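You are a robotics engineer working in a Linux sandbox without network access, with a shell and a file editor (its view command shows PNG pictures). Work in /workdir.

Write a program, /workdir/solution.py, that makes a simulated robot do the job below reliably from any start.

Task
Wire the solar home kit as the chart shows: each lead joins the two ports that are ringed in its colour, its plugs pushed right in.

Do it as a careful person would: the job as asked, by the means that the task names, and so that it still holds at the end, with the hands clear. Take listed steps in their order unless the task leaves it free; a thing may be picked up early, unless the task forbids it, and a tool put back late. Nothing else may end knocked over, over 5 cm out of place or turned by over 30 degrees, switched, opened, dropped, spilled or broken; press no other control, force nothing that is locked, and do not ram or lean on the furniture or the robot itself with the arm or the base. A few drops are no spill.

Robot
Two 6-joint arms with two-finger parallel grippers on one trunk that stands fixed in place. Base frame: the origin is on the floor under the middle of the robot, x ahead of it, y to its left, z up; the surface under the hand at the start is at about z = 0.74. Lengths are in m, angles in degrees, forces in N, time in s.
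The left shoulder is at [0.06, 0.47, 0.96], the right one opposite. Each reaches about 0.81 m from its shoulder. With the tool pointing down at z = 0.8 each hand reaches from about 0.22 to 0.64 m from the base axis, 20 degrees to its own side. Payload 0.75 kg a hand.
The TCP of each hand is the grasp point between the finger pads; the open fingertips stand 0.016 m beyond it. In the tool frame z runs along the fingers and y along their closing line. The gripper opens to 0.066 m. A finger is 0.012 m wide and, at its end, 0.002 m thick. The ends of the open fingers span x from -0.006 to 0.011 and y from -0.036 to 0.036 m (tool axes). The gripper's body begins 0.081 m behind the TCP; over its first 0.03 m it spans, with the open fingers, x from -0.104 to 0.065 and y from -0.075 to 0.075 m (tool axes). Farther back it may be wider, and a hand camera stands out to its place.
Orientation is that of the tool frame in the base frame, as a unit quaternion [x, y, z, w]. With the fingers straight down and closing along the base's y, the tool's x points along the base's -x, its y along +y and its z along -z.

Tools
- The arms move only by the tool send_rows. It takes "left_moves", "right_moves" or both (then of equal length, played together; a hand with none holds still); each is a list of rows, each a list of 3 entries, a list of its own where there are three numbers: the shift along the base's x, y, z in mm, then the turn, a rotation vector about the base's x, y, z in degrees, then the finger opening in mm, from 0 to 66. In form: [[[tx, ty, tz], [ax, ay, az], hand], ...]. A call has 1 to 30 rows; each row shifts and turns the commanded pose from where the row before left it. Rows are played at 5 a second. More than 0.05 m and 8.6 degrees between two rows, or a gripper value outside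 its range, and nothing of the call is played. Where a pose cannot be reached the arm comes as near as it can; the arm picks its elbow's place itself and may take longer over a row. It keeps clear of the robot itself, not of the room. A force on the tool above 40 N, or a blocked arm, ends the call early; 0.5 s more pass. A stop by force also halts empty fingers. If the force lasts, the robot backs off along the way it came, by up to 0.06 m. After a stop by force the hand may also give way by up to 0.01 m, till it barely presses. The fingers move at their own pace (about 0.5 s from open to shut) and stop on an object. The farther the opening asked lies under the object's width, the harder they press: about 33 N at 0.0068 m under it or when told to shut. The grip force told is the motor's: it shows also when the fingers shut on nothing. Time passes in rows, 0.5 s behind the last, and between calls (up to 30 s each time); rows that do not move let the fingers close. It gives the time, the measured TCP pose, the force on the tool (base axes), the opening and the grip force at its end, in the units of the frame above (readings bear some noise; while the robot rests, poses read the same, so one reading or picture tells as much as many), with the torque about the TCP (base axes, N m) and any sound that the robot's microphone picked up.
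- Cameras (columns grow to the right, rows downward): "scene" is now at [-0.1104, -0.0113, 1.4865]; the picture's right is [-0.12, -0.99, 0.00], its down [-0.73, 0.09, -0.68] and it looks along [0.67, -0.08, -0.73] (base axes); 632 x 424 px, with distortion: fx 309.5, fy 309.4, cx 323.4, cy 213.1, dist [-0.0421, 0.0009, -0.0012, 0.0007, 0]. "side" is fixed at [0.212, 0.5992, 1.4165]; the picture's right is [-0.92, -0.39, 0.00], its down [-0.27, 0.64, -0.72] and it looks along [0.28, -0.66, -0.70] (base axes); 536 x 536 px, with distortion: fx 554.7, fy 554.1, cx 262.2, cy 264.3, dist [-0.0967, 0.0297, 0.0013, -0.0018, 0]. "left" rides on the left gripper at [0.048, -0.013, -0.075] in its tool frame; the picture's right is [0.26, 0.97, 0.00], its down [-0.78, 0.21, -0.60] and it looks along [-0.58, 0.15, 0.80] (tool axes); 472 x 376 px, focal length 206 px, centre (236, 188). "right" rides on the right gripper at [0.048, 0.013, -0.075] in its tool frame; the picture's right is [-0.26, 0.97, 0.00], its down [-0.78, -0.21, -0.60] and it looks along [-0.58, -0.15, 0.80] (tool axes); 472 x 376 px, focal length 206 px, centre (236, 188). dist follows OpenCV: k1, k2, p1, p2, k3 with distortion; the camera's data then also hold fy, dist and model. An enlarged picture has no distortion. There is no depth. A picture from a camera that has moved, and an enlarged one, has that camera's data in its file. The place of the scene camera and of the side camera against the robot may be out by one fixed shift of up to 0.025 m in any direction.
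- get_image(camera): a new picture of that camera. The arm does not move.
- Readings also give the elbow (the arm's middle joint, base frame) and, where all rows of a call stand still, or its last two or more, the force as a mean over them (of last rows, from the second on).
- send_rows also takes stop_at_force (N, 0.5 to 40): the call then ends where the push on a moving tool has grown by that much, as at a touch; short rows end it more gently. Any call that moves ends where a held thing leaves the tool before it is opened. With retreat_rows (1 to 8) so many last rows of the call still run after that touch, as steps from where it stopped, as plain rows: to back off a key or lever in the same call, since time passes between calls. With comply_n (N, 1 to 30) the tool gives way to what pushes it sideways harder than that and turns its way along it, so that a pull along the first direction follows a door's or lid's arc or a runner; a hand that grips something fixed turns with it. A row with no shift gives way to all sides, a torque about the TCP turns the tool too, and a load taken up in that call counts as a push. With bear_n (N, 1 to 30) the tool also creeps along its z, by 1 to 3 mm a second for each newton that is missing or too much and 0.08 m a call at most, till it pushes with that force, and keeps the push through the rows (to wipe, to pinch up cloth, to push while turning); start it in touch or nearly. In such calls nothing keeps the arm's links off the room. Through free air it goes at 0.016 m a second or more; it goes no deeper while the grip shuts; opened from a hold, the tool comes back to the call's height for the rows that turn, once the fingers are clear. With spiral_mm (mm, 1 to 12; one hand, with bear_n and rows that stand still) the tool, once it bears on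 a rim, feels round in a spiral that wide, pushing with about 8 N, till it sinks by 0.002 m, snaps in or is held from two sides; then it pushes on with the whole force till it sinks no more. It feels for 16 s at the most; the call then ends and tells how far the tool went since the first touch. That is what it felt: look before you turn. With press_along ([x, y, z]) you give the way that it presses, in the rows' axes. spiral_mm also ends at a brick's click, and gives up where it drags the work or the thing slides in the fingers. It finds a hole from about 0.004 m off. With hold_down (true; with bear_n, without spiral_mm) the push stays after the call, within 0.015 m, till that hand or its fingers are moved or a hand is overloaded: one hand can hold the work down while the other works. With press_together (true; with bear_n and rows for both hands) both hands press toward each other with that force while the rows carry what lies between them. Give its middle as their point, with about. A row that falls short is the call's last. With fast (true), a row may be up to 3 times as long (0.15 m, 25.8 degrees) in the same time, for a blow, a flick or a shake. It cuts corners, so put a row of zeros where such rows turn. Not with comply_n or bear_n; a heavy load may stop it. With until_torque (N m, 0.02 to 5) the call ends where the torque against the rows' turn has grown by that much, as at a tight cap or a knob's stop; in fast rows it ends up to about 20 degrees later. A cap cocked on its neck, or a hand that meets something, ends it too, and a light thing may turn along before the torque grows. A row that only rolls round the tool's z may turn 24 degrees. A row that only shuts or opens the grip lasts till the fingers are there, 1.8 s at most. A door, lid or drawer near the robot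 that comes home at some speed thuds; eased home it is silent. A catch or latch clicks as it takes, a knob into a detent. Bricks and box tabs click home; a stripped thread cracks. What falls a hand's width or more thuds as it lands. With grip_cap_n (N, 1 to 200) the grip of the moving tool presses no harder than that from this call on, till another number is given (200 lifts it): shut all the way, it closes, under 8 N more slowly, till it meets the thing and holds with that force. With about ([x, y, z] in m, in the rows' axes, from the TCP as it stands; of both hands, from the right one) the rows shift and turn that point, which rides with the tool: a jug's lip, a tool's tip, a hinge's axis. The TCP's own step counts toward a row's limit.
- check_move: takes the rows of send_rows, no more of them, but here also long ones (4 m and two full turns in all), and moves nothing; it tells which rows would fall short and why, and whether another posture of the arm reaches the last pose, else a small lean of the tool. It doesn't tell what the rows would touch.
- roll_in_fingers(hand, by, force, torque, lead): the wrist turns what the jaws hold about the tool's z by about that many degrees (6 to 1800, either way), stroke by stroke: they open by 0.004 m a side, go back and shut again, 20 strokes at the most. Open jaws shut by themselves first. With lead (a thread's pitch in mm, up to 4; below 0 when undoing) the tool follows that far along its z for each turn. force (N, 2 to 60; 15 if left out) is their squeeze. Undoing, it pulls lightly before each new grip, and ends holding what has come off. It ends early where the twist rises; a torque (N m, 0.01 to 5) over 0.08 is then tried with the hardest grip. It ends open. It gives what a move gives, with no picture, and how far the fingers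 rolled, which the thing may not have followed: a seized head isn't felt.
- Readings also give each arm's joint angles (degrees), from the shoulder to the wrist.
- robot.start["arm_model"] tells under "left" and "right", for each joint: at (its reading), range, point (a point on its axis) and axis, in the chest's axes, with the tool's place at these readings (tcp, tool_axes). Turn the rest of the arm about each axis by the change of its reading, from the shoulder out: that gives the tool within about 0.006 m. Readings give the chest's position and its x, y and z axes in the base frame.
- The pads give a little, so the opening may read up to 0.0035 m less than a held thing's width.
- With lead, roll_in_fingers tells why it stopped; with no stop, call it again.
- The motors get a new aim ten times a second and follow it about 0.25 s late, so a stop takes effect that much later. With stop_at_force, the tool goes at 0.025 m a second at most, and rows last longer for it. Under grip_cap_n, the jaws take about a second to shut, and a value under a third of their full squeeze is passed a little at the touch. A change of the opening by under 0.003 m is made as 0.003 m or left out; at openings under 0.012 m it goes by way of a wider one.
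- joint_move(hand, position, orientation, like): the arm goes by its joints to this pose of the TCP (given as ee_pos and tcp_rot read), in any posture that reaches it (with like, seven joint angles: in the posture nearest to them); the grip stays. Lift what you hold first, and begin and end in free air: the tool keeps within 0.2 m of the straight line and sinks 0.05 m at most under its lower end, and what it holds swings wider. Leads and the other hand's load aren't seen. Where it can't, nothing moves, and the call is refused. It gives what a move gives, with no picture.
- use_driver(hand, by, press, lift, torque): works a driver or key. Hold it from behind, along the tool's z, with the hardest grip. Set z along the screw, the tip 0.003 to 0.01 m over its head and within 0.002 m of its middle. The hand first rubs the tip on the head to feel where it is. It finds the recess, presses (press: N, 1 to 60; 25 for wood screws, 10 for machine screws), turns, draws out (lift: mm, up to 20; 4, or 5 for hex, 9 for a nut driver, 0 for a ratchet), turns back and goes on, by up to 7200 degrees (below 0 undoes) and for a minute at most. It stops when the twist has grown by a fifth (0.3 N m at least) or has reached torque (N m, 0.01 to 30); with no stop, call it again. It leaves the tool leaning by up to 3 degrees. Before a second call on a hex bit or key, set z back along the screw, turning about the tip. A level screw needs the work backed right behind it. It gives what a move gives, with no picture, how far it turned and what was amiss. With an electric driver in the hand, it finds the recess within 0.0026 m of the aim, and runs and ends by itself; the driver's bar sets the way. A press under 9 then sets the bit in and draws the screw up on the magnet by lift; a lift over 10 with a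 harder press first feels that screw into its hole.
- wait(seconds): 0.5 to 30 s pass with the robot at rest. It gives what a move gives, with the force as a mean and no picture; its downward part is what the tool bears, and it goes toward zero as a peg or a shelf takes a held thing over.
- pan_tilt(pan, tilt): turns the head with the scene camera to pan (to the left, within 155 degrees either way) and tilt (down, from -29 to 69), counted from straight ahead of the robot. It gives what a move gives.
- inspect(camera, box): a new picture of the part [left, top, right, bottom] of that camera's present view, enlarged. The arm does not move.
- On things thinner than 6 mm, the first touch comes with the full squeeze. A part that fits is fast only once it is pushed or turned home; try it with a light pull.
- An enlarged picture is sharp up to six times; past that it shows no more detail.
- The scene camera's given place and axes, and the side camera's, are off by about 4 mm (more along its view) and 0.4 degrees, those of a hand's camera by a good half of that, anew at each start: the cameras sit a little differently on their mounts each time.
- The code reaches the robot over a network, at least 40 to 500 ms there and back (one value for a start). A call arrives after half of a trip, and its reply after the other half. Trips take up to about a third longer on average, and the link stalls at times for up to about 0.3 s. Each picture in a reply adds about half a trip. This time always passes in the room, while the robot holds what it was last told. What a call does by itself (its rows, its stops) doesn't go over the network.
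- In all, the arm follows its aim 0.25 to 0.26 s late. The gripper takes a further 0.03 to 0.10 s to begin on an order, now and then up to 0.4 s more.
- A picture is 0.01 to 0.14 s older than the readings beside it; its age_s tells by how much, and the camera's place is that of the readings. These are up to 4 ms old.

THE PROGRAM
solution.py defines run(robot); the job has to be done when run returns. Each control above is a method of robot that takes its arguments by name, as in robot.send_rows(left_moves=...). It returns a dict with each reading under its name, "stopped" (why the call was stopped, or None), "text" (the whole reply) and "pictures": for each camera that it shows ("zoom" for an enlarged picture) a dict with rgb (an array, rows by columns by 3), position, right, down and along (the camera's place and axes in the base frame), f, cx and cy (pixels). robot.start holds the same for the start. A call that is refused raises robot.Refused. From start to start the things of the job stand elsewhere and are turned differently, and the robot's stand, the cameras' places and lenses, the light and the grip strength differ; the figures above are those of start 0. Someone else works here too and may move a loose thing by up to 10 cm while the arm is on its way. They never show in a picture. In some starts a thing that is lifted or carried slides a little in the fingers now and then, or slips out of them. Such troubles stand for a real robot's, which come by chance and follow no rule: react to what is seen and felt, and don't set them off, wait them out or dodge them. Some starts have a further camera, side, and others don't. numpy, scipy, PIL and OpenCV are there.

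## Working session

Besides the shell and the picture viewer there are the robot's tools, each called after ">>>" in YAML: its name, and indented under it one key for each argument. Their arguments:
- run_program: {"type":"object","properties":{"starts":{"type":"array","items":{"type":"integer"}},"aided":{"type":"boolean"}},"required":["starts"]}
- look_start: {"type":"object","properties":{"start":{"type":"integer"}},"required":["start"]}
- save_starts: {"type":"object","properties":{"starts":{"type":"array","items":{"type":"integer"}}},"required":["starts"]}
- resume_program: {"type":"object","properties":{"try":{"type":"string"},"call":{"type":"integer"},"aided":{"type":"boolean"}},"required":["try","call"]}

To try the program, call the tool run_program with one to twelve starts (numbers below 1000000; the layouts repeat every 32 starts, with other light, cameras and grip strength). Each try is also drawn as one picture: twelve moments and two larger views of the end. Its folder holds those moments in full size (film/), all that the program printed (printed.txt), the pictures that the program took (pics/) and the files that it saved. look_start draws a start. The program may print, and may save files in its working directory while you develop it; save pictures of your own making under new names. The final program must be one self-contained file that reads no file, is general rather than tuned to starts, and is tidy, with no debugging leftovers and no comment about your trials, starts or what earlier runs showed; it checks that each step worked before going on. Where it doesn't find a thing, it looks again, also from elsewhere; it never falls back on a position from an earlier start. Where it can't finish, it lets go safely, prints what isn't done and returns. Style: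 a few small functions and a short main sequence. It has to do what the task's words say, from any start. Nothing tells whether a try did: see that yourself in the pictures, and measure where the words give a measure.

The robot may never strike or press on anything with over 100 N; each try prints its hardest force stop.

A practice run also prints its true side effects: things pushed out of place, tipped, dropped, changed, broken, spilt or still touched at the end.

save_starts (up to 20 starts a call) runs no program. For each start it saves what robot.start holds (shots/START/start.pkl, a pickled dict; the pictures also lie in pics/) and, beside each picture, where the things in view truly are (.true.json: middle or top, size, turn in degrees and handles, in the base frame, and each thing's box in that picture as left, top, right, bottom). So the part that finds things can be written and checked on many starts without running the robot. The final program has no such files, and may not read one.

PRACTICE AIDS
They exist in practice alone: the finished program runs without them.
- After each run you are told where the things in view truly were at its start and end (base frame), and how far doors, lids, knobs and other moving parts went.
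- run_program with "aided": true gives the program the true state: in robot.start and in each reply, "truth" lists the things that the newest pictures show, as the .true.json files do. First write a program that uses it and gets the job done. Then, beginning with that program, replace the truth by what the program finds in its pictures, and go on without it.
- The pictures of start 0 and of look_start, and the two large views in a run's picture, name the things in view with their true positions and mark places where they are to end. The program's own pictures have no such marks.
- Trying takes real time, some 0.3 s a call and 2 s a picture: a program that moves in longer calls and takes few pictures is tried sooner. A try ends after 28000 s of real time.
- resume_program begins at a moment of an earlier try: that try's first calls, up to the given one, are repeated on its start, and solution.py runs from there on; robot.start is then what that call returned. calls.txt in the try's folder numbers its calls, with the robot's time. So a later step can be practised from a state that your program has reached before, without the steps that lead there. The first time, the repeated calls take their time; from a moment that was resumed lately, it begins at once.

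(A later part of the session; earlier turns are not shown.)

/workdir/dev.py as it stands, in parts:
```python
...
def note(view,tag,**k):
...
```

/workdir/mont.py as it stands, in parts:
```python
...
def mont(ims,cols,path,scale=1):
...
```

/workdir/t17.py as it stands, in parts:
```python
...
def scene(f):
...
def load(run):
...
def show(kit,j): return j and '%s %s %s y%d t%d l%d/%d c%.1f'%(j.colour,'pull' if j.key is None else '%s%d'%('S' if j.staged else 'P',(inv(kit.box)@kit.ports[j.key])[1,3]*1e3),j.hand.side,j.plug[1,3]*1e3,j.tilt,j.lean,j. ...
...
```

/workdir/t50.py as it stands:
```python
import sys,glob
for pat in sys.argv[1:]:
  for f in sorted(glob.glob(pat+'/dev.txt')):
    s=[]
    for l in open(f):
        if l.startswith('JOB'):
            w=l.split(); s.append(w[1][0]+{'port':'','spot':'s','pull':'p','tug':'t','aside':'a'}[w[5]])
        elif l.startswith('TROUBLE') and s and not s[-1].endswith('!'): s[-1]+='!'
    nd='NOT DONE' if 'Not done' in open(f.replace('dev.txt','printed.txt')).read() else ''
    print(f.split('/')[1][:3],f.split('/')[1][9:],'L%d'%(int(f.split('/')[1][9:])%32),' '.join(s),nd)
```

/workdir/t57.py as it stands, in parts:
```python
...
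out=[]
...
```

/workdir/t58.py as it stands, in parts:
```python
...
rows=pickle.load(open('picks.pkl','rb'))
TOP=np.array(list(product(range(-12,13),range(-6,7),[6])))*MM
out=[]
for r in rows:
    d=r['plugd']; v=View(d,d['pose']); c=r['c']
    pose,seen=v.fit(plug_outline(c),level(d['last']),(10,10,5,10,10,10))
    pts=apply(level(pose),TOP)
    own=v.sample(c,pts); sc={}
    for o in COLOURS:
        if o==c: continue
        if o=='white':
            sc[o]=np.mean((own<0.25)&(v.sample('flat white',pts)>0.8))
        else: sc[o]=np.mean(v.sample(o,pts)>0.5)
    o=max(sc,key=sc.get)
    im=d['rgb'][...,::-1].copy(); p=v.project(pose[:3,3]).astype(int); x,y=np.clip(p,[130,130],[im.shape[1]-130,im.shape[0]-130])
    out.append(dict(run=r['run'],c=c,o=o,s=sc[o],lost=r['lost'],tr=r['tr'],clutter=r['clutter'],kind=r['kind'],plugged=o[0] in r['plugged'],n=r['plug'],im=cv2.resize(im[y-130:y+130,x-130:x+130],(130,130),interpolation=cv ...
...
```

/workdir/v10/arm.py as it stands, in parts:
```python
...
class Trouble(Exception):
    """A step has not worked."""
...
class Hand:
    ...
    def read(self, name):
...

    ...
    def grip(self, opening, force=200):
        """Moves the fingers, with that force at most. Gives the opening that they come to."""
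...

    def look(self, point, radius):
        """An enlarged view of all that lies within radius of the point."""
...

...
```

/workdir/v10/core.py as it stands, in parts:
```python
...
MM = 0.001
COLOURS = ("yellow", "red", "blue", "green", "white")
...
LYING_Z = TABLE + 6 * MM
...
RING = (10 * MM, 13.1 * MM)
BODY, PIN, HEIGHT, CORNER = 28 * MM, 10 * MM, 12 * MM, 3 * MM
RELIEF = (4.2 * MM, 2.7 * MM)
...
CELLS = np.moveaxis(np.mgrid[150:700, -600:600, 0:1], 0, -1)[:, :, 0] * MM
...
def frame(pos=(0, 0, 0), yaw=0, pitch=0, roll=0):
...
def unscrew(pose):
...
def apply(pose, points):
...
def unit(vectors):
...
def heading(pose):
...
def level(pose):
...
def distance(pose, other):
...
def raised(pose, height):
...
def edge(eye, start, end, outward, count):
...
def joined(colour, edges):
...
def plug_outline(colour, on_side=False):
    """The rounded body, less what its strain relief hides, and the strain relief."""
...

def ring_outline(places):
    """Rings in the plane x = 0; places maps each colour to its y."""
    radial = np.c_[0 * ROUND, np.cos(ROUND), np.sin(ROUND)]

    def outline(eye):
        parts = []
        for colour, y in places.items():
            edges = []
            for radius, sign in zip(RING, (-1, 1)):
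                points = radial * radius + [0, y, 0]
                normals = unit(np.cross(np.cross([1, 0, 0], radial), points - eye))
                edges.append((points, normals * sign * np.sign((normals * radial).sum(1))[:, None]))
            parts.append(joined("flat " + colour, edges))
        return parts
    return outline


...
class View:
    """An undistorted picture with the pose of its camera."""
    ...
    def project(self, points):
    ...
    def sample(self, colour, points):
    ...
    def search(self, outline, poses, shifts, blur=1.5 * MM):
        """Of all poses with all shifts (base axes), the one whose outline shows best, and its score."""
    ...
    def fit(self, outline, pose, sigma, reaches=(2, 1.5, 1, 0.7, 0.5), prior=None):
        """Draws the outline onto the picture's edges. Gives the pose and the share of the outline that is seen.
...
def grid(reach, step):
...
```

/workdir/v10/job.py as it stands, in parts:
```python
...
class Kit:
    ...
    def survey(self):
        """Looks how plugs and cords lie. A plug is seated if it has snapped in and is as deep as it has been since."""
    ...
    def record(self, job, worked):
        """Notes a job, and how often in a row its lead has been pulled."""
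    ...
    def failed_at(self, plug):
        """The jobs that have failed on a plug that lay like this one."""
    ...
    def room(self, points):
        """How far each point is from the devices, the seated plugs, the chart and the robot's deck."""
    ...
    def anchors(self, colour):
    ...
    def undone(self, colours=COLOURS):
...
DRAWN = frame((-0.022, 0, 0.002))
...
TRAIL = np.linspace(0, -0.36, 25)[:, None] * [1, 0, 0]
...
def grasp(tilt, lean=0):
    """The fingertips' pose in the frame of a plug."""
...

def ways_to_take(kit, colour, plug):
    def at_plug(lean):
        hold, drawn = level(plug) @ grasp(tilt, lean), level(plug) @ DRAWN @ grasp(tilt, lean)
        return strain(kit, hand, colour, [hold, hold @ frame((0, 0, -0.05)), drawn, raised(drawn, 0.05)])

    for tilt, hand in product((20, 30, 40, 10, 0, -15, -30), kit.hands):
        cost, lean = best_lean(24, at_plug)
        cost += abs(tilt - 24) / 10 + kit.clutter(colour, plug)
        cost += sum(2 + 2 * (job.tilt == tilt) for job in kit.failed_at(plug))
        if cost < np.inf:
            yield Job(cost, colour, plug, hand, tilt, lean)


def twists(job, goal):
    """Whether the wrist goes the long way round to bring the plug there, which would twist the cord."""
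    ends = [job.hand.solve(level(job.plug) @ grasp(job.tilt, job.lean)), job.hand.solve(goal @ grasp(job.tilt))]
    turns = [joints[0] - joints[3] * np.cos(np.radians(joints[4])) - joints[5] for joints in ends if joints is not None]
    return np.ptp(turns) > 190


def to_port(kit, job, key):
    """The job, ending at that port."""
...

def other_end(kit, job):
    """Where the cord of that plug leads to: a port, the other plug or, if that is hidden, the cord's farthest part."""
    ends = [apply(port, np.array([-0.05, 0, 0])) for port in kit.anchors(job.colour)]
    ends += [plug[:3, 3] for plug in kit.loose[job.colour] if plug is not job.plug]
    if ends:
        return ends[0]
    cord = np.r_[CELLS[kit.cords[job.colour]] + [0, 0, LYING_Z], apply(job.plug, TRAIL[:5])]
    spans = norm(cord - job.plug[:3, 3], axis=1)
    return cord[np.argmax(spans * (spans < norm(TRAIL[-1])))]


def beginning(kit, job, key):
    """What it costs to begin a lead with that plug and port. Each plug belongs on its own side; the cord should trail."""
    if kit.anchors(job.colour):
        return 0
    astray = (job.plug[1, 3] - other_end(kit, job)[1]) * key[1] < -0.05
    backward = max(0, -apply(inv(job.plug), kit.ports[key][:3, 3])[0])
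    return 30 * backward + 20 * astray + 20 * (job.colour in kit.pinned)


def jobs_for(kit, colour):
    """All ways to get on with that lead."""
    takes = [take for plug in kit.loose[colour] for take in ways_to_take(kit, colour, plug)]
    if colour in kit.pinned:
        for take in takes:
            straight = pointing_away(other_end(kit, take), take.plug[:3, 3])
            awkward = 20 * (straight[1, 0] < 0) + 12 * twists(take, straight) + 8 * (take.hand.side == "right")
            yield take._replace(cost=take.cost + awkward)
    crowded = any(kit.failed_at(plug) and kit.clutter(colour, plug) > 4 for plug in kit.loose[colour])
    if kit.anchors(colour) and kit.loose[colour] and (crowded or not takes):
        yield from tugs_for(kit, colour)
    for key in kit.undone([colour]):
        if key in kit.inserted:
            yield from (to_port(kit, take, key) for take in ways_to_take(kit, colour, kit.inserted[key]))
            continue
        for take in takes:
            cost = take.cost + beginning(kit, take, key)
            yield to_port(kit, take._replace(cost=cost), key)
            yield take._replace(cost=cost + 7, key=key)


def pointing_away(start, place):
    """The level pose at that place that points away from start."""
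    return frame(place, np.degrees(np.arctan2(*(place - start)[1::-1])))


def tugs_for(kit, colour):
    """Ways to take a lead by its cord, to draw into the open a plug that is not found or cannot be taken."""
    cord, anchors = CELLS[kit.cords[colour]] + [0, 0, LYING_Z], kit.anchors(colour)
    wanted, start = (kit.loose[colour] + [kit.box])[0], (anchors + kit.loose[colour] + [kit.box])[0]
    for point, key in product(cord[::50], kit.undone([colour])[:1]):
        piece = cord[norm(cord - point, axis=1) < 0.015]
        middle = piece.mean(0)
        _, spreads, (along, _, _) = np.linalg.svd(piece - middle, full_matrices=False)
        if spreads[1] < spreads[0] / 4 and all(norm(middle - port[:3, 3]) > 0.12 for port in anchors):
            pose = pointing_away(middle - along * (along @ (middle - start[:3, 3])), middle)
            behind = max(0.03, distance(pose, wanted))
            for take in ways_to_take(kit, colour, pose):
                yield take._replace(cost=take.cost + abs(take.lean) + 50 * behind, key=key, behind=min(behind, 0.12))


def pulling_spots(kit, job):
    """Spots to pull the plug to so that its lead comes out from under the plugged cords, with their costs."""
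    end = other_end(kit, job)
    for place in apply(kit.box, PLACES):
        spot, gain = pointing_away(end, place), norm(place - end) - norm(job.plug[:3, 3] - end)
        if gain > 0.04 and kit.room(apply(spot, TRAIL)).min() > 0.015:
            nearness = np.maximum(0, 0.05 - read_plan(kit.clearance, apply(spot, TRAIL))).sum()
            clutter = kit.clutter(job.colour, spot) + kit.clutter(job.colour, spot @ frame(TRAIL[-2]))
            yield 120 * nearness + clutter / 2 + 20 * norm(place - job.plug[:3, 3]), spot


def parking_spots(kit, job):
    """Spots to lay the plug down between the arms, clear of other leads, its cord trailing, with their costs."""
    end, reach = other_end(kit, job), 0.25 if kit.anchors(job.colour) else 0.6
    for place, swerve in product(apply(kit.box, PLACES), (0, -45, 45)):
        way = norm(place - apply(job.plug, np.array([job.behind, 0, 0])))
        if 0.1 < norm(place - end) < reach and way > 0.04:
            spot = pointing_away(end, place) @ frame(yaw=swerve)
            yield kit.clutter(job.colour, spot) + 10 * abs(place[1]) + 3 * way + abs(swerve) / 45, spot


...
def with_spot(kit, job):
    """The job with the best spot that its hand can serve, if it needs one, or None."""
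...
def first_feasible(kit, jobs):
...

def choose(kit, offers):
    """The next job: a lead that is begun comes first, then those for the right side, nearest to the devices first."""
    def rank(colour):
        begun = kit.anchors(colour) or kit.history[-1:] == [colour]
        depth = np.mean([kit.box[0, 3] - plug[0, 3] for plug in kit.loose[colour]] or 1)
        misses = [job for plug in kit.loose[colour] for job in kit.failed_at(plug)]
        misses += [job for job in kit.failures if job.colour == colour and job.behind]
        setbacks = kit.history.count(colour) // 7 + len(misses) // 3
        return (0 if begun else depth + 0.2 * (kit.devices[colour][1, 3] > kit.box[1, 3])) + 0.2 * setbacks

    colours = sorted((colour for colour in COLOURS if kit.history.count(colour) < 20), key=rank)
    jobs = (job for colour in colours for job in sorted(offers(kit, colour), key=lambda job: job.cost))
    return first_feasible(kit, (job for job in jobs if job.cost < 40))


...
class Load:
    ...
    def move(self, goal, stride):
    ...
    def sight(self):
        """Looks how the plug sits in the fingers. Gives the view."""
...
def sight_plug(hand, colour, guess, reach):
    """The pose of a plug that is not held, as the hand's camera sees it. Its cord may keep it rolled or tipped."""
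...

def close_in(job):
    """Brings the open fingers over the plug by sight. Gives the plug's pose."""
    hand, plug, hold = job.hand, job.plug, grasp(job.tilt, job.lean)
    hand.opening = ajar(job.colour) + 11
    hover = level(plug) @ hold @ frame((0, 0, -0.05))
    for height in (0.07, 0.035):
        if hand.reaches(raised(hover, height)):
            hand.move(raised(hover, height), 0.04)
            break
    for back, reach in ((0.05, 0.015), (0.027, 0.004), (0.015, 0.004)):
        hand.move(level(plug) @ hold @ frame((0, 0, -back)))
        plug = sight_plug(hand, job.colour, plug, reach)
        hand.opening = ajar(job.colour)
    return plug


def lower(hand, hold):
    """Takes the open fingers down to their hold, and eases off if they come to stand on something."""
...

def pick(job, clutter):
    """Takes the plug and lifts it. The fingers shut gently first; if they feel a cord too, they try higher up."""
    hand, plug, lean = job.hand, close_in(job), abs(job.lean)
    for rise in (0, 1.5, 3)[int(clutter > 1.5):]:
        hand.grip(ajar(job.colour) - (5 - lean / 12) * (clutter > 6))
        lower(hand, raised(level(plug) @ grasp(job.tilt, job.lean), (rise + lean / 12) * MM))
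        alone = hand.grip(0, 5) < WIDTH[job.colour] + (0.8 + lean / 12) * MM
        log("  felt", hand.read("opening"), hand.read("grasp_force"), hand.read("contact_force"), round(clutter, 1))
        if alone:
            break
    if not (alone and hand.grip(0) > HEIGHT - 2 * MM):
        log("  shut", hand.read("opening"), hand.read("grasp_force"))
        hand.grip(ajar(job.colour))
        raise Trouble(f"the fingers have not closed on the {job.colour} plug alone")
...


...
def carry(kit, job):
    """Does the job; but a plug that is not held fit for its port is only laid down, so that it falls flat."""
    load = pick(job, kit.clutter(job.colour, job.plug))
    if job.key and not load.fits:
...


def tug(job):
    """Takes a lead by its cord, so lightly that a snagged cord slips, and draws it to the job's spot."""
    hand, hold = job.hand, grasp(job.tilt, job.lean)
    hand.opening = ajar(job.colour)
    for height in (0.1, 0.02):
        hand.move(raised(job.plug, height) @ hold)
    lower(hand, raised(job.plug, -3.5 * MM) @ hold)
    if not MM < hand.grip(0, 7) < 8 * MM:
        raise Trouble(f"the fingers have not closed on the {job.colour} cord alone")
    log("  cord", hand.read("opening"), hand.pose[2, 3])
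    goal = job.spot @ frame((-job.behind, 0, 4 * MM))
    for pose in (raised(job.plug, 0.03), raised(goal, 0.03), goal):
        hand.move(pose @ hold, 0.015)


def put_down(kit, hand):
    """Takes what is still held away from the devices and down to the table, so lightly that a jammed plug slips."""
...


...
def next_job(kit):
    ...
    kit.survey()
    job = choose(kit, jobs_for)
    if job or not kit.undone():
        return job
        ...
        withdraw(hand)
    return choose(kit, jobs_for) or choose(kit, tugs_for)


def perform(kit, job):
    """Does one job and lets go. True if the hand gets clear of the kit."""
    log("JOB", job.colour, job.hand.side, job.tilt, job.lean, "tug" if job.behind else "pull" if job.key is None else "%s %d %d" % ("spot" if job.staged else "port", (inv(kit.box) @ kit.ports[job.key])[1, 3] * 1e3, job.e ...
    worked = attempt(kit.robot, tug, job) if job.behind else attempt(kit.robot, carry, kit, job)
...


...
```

```bash
cd /workdir && cat > t60.py <<'P'
from t17 import *
job.log=lambda *a:None
for run,i,c in (('050_start633',17,'yellow'),('050_start696',16,'red'),('050_start633',8,'red'),('050_start633',11,'red')):
    kit,fs=load(run); job.photograph=lambda r:scene(fs[i]); kit.survey()
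    print('==',run,i,kit.pinned)
    for p in kit.loose[c]:
        print(' plug',p[:2,3]*1e3,round(heading(p)),'room',kit.room(p[:3,3])*1e3,[(t.hand.side[0],t.tilt,t.lean,round(t.cost,1)) for t in ways_to_take(kit,c,p)])
    js=sorted(jobs_for(kit,c),key=lambda j:j.cost); print(' jobs',[(show(kit,j),bool(with_spot(kit,j))) for j in js[:4]])
    ts=sorted(tugs_for(kit,c),key=lambda j:j.cost); print(' tugs',len(ts),[(j.plug[:2,3]*1e3,round(heading(j.plug)),round(j.cost),bool(with_spot(kit,j))) for j in ts[:6]])
P
python3 t60.py
```

```text
== 050_start633 17 set()
 plug [409. 257.] 91 room 10.510488343735407 []
 jobs []
 tugs 0 []
== 050_start696 16 {'red'}
 plug [345. 252.] -75 room 9.712410639286205 []
 plug [348. 162.] -145 room 9.817533803561847 []
 jobs []
 tugs 1 [(array([335., 286.]), 91, 7, True)]
== 050_start633 8 {'red', 'yellow'}
 plug [404. 285.] 101 room 13.866666180328057 []
 plug [469. -48.] -61 room 0.5690585472223082 []
 jobs []
 tugs 192 [(array([422., 151.]), -85, 8, True), (array([422., 152.]), -85, 8, True), (array([422., 158.]), -91, 8, True), (array([422., 147.]), -83, 8, True), (array([422., 158.]), -91, 9, True), (array([422., 175.]), -92, 9, True)]
== 050_start633 11 {'red'}
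 plug [404. 285.] 101 room 13.841909769815363 []
 plug [469. -48.] -61 room 0.6452233160181582 []
 jobs []
 tugs 123 [(array([422., 152.]), -86, 8, True), (array([422., 168.]), -95, 8, True), (array([422., 169.]), -95, 8, True), (array([422., 145.]), -82, 8, True), (array([422., 144.]), -82, 9, True), (array([423., 142.]), -83, 9, True)]
```

```bash
cd /workdir
python3 - <<'P'
s=open('t57.py').read()
a=s.index('out=[]')
s=s[:a]+'''out=[]
TOP=np.array(list(product(range(-12,13),range(-6,7),[6])))*MM
for r in rows:
    if r['plug'] is None or r['clutter'] is None or r['clutter']<1.5: continue
    d=pickle.load(open('runs/%s/n/%s.pkl'%(r['run'],r['plug']),'rb')); v=View(d,d['pose']); c=r['c']
    pose,seen=v.fit(plug_outline(c),level(d['last']),(10,10,5,10,10,10))
    pts=apply(level(pose),TOP); sc={}
    for o in COLOURS:
        if o!=c:
            x=v.sample(o,pts); sc[o]=np.mean(x-np.median(v.maps[o])>0.45)
    o=max(sc,key=sc.get); out.append((round(sc[o],2),r['run'][9:],c[0],o[0],r['clutter'],'!' if r['tr'] else '','LOST' if r['lost'] else ''))
print(len(out))
for o in sorted(out,reverse=True)[:44]: print(*o,end=' | ')
'''
open('t61.py','w').write(s)
P
python3 t61.py 'runs/039*' 'runs/04[01456]*' 'runs/050*'; echo; for f in runs/04[01456]*/dev.txt runs/050*/dev.txt; do awk -v f=$f '/^loose/{l=$0; n++} /^pinned/{n=0} /^JOB.*tug/{c=substr($2,1,1); k=gsub(" "c":","&",l); printf "%s:%s%d/%d ", substr(f,15,3),c,k,n}' $f; done
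```

```text
339
0.38 312 y r 12.4   | 0.32 622 r w 9.2   | 0.31 184 g y 16.0 !  | 0.28 632 g r 13.7   | 0.28 312 y r 5.1  LOST | 0.26 696 g r 11.2   | 0.26 280 g r 10.4 !  | 0.25 664 g r 7.7   | 0.25 216 g r 8.5   | 0.24 696 y r 8.6   | 0.23 696 y r 6.2  LOST | 0.23 600 y r 6.8  LOST | 0.22 575 b w 5.4 !  | 0.17 633 r y 5.3  LOST | 0.14 531 y b 6.1 !  | 0.14 184 r w 4.1   | 0.13 600 g r 13.6   | 0.11 280 y w 3.5   | 0.11 184 g w 15.3 ! LOST | 0.1 184 b r 13.0 !  | 0.08 140 g y 5.4   | 0.07 664 y w 2.3   | 0.07 541 r w 2.3   | 0.06 573 g y 4.3   | 0.06 524 g y 4.7   | 0.05 595 y w 2.6   | 0.05 532 g y 6.6   | 0.05 280 g r 7.8 !  | 0.05 184 g r 9.2   | 0.05 184 b w 9.7   | 0.04 558 y w 2.6   | 0.04 536 g y 8.1   | 0.04 248 b r 15.8   | 0.04 144 g y 8.9   | 0.03 664 r w 3.8   | 0.03 575 b w 2.7   | 0.03 561 g y 5.0   | 0.03 280 y w 8.5   | 0.03 184 r w 14.9 !  | 0.03 184 g r 3.6   | 0.03 138 b w 7.9   | 0.02 627 b y 6.7   | 0.02 600 b r 10.0   | 0.02 595 b w 10.6   | 
185:r2/5 185:r2/5 182:b1/1 216:b1/1 216:r1/5 280:b1/1 280:b1/1 280:b1/1 280:y1/1 280:b1/5 280:b1/5 280:b1/5 312:b1/1 528:w1/5 529:y1/5 537:r2/5 537:r2/5 537:r2/5 558:g1/1 558:g1/1 558:g1/1 558:g1/1 558:g1/1 558:g1/1 558:g1/1 558:g1/1 558:g1/1 569:r2/5 569:r2/5 575:w1/1 600:b1/1 632:b1/1 633:r2/5 633:r2/5 664:b1/1 696:b1/1 
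```

```bash
cd /workdir && python3 - <<'P'
s=open('job.py').read()
def rep(a,b):
    global s
    assert s.count(a)==1,(s.count(a),a)
    s=s.replace(a,b)
def cut(start,end,new):
    global s
    a=s.index(start); b=s.index(end,a); s=s[:a]+new+s[b:]

rep('''def ways_to_take(kit, colour, plug):
    def at_plug(lean):
        hold, drawn = level(plug) @ grasp(tilt, lean), level(plug) @ DRAWN @ grasp(tilt, lean)
''','''def ways_to_take(kit, colour, plug, back=DRAWN):
    def at_plug(lean):
        hold, drawn = level(plug) @ grasp(tilt, lean), level(plug) @ back @ grasp(tilt, lean)
''')
rep('''def twists(job, goal):''','''def pointing_away(start, place):
    """The level pose at that place that points away from start."""
    return frame(place, np.degrees(np.arctan2(*(place - start)[1::-1])))


def ways_to_tug(kit, colour, wanted):
    """Ways to take a lead by its cord, near to the plug that is wanted and far from one that is plugged in."""
    cord = CELLS[kit.cords[colour]] + [0, 0, LYING_Z]
    for point in cord[::50]:
        piece = cord[norm(cord - point, axis=1) < 0.015]
        middle = piece.mean(0)
        _, spreads, (along, _, _) = np.linalg.svd(piece - middle, full_matrices=False)
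        behind = norm(wanted - middle)
        if spreads[1] < spreads[0] / 4 and 0.03 < behind < 0.17:
            pose = pointing_away(middle - along * (along @ (wanted - middle)), middle)
            cost = 50 * behind + 200 * sum(max(0, 0.12 - distance(pose, port)) for port in kit.anchors(colour))
            for take in ways_to_take(kit, colour, pose, DRAWN @ DRAWN):
                yield take._replace(cost=take.cost + abs(take.lean) / 2 + cost, behind=min(behind, 0.12))


def twists(job, goal):''')
cut('def other_end(kit, job):','def beginning(','''def near_end(job):
    """Where the plug lies that the job is to move."""
    return apply(job.plug, np.array([job.behind, 0, 0]))


def far_end(kit, colour, start):
    """The part of the cord that lies farthest from start, which stands in for a hidden plug."""
    cord = np.r_[CELLS[kit.cords[colour]] + [0, 0, LYING_Z], apply(start, TRAIL[:5])]
    spans = norm(cord - start[:3, 3], axis=1)
    return cord[np.argmax(spans * (spans < norm(TRAIL[-1])))]


def other_end(kit, job):
    """Where the cord of the job's plug leads to: a port or the other plug."""
    ends = [apply(port, np.array([-0.05, 0, 0])) for port in kit.anchors(job.colour)]
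    ends += sorted((plug[:3, 3] for plug in kit.loose[job.colour]), key=lambda end: norm(end - near_end(job)))[1:]
    return ends[0] if ends else far_end(kit, job.colour, job.plug)


''')
cut('def jobs_for(kit, colour):','def pulling_spots(','''def takes_for(kit, colour):
    """The ways to take the loose plugs: by the cord too, where a plug is out of reach or has proved too crowded."""
    for plug in kit.loose[colour]:
        takes = list(ways_to_take(kit, colour, plug))
        yield from takes
        if not takes or kit.failed_at(plug) and kit.clutter(colour, plug) > 4:
            yield from ways_to_tug(kit, colour, plug[:3, 3])


def blind_takes_for(kit, colour):
    """The ways to take a lead by its cord, to draw into the open a plug that is not found."""
    known = kit.anchors(colour) + kit.loose[colour]
    return ways_to_tug(kit, colour, far_end(kit, colour, (known + [kit.box])[0])) if len(known) < 2 else ()


def jobs_for(kit, colour, takes):
    """All ways to get on with that lead."""
    if colour in kit.pinned:
        for take in takes:
            straight = pointing_away(other_end(kit, take), near_end(take))
            awkward = 20 * (straight[1, 0] < 0) + 12 * twists(take, straight) + 8 * (take.hand.side == "right")
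            yield take._replace(cost=take.cost + awkward)
    for key in kit.undone([colour]):
        if key in kit.inserted:
            yield from (to_port(kit, take, key) for take in ways_to_take(kit, colour, kit.inserted[key]))
            continue
        for take in takes:
            cost = take.cost + beginning(kit, take, key)
            yield take._replace(cost=cost + 7 * (not take.behind), key=key)
            if not take.behind:
                yield to_port(kit, take._replace(cost=cost), key)


''')
rep("norm(place - end) - norm(job.plug[:3, 3] - end)","norm(place - end) - norm(near_end(job) - end)")
rep("20 * norm(place - job.plug[:3, 3]), spot","20 * norm(place - near_end(job)), spot")
rep("way = norm(place - apply(job.plug, np.array([job.behind, 0, 0])))","way = norm(place - near_end(job))")
rep("def choose(kit, offers):","def choose(kit, takes):")
rep('''    jobs = (job for colour in colours for job in sorted(offers(kit, colour), key=lambda job: job.cost))
    return first_feasible(kit, (job for job in jobs if job.cost < 40))''','''    offers = (sorted(jobs_for(kit, colour, list(takes(kit, colour))), key=lambda job: job.cost) for colour in colours)
    return first_feasible(kit, (job for jobs in offers for job in jobs if job.cost < 40))''')
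rep("job = choose(kit, jobs_for)\n","job = choose(kit, takes_for)\n")
rep("return choose(kit, jobs_for) or choose(kit, tugs_for)","return choose(kit, takes_for) or choose(kit, blind_takes_for)")

rep('''def close_in(job):
    """Brings the open fingers over the plug by sight. Gives the plug's pose."""
''','''def sight_cord(hand, colour, guess, reach):
    """The pose of a piece of cord, as the hand's camera sees it."""
    view, shifts = hand.look(guess[:3, 3], reach + 0.03), np.arange(-reach, reach, MM / 2)[:, None] * guess[:3, 1]
    found, score = view.search(cord_outline(colour), [guess @ frame(yaw=yaw) for yaw in range(-15, 16, 5)], shifts)
    note(view, "cord", score=score, at=unscrew(inv(guess) @ found))
    if score < 0.5:
        raise Trouble(f"the {colour} cord does not lie as it seemed to")
    return found


def covered(hand, colour, plug):
    """Whether another lead lies on the plug, so that the fingers would shut it in."""
    view, top = hand.look(plug[:3, 3], 0.034), apply(level(plug), grid(6 * MM, MM / 2) * [2, 1, 1] + [0, 0, HEIGHT / 2])
    paints = [view.sample(other, top) - np.median(view.maps[other]) for other in COLOURS if other != colour]
    log("  covered", np.mean(np.greater(paints, 0.45), 1) * 100)
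    return np.mean(np.greater(paints, 0.45), 1).max() > 0.12


def close_in(job, sight):
    """Brings the open fingers over the plug or the cord by sight. Gives its pose."""
''')
rep("        plug = sight_plug(hand, job.colour, plug, reach)\n","        plug = sight(hand, job.colour, plug, reach)\n")
rep('''def pick(job, clutter):
    """Takes the plug and lifts it. The fingers shut gently first; if they feel a cord too, they try higher up."""
    hand, plug, lean = job.hand, close_in(job), abs(job.lean)
''','''def pick(kit, job):
    """Takes the plug and lifts it. The fingers shut gently first; if they feel a cord too, they try higher up."""
    hand, plug, lean, clutter = job.hand, close_in(job, sight_plug), abs(job.lean), kit.clutter(job.colour, job.plug)
    if clutter > 4 and len(kit.failed_at(job.plug)) < 2 and covered(hand, job.colour, plug):
        raise Trouble(f"another lead lies on the {job.colour} plug")
''')
rep("load = pick(job, kit.clutter(job.colour, job.plug))","load = pick(kit, job)")
cut('def tug(job):','def put_down(','''def tug(job):
    """Takes a lead by its cord, so lightly that a snagged cord slips, and draws it to the job's spot."""
    hand, cord, hold = job.hand, close_in(job, sight_cord), grasp(job.tilt, job.lean)
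    lower(hand, raised(cord, -3.5 * MM) @ hold)
    if not MM < hand.grip(0, 7) < 8 * MM:
        raise Trouble(f"the fingers have not closed on the {job.colour} cord alone")
    log("  cord", hand.read("opening"), hand.pose[2, 3])
    drawn, goal = cord @ DRAWN @ DRAWN, job.spot @ frame((-job.behind, 0, 4 * MM))
    for pose in (drawn, raised(drawn, 0.04), raised(goal, 0.04), goal):
        hand.move(pose @ hold, 0.015)


''')
rep('''"tug" if job.behind else "pull" if job.key is None''','''("tug" if job.key else "drag") if job.behind else "pull" if job.key is None''')
open('job.py','w').write(s)

s=open('core.py').read()
rep('''def ring_outline(places):''','''def cord_outline(colour):
    def outline(eye):
        side, half = unit(np.cross([1, 0, 0], eye)) * CORD / 2, np.array([10 * MM, 0, 0])
        return [joined(colour, [edge(eye, s * side - half, s * side + half, s * side, 20) for s in (-1, 1)])]
    return outline


def ring_outline(places):''')
rep("BODY, PIN, HEIGHT, CORNER = 28 * MM, 10 * MM, 12 * MM, 3 * MM","BODY, PIN, HEIGHT, CORNER, CORD = np.array([28, 10, 12, 3, 4]) * MM")
open('core.py','w').write(s)
P
sed -i "s/'aside':'a'/'aside':'a','drag':'d'/" t50.py
cat > t60.py <<'P'
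from t17 import *
job.log=lambda *a:None
ims=[]
for a in sys.argv[1:]:
    run,i,*fail=a.split(':'); i=int(i)
    kit,fs=load(run); job.photograph=lambda r:scene(fs[i]); kit.survey()
    t=time.time(); j=choose(kit,takes_for)
    if fail and j: kit.record(j,False); kit.survey(); j=choose(kit,takes_for)
    print(a,show(kit,j),j and round(j.behind,3),'%.1fs'%(time.time()-t))
    v=scene(fs[i]); im=np.ascontiguousarray(v.rgb[...,::-1]); P=lambda p:tuple(v.project(p).astype(int).tolist())
    if j:
        cv2.arrowedLine(im,P(j.plug[:3,3]),P(apply(j.plug,np.array([max(.02,j.behind),0,0]))),(255,0,255),3)
        if j.spot is not None: cv2.arrowedLine(im,P(apply(j.spot,np.array([-max(.02,j.behind),0,0]))),P(j.spot[:3,3]),(255,255,0),3)
    x,y=P(kit.box[:3,3]); im=im[max(0,y-70):y+390,max(0,x-900):x+500].copy(); cv2.putText(im,a,(5,30),0,1,(255,0,255),2); ims.append(im)
from mont import mont
mont(ims,2,'v/a.png',0.5)
P
python3 t60.py 050_start633:8 050_start633:17 050_start696:13:f 050_start696:16 050_start632:6:f 046_start558:7:f 046_start575:4:f 050_start664:3:f
```

```text
050_start633:8 red pull left y202 t20 l0/0 c4.6 0.085 14.8s
050_start633:17 yellow S65 left y179 t20 l0/0 c7.6 0.086 8.3s
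050_start696:13:f yellow pull left y-9 t0 l0/0 c5.8 0.053 15.7s
050_start696:16 red pull left y285 t30 l0/0 c14.3 0.035 4.7s
050_start632:6:f blue S0 right y-76 t20 l0/0 c14.6 0.078 12.6s
046_start558:7:f green S-213 left y133 t20 l0/0 c8.8 0.12 17.3s
046_start575:4:f blue P-135 right y-46 t30 l0/0 c8.6 0 13.9s
050_start664:3:f blue P-135 right y-86 t20 l0/0 c5.7 0 7.5s
```

View /workdir/v/a.png

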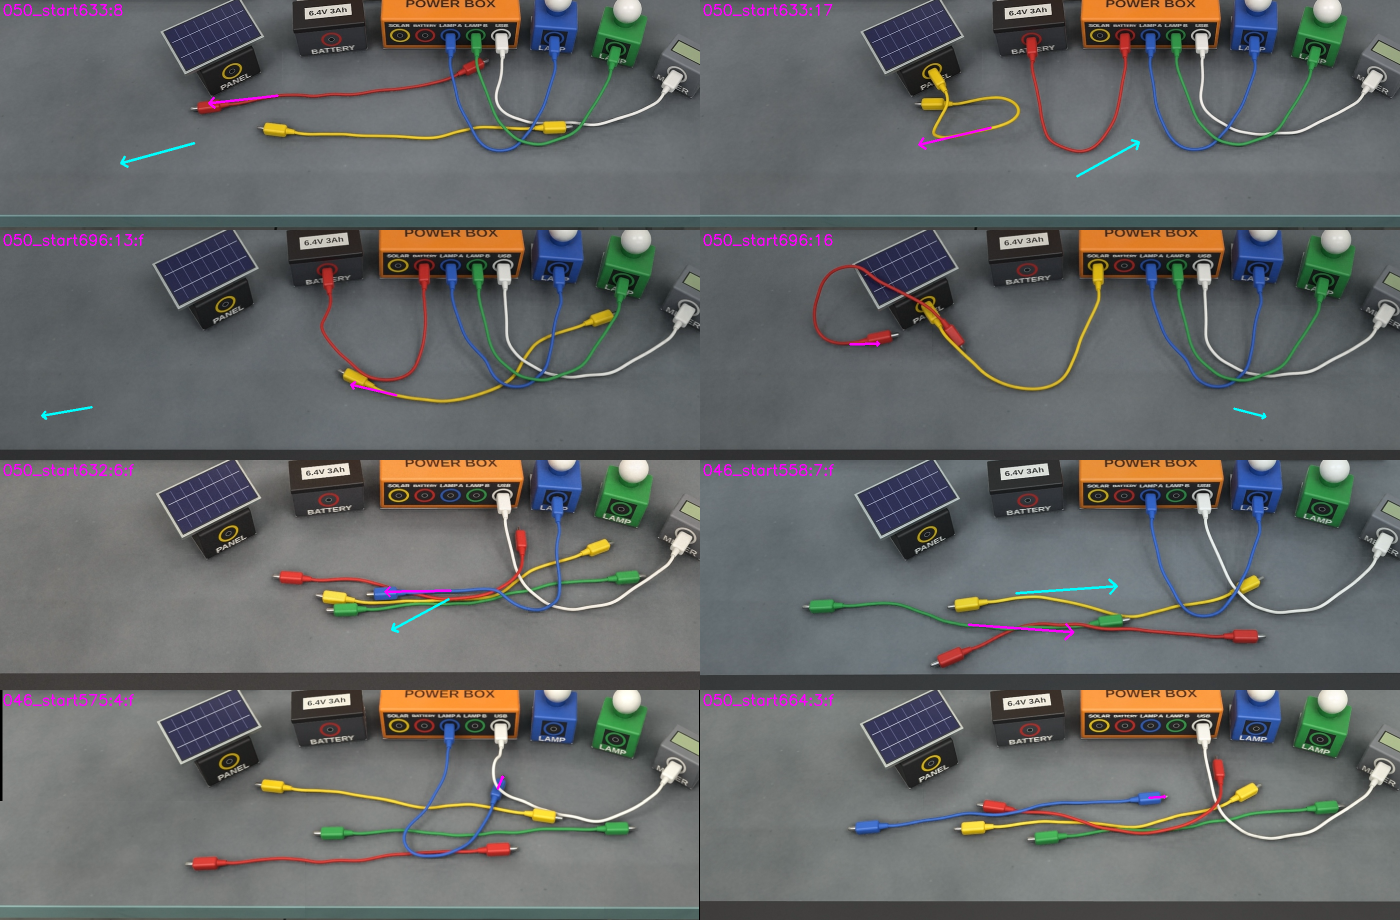

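```bash
cd /workdir && python3 - <<'P'
s=open('job.py').read()
a='''        takes = list(ways_to_take(kit, colour, plug))
        yield from takes
        if not takes or kit.failed_at(plug) and kit.clutter(colour, plug) > 4:
'''
b='''        takes, crowded = list(ways_to_take(kit, colour, plug)), bool(kit.failed_at(plug)) and kit.clutter(colour, plug) > 4
        yield from (take._replace(cost=take.cost + 5 * crowded) for take in takes)
        if crowded or not takes:
'''
assert a in s; s=s.replace(a,b)
open('job.py','w').write(s)
P
python3 t60.py 046_start575:4:f; ./build.sh arm.py job.py; mkdir -p v11; cp core.py arm.py job.py v11/
```

```text
046_start575:4:f blue S-135 left y-25 t20 l0/0 c9.3 0.059 13.8s
```

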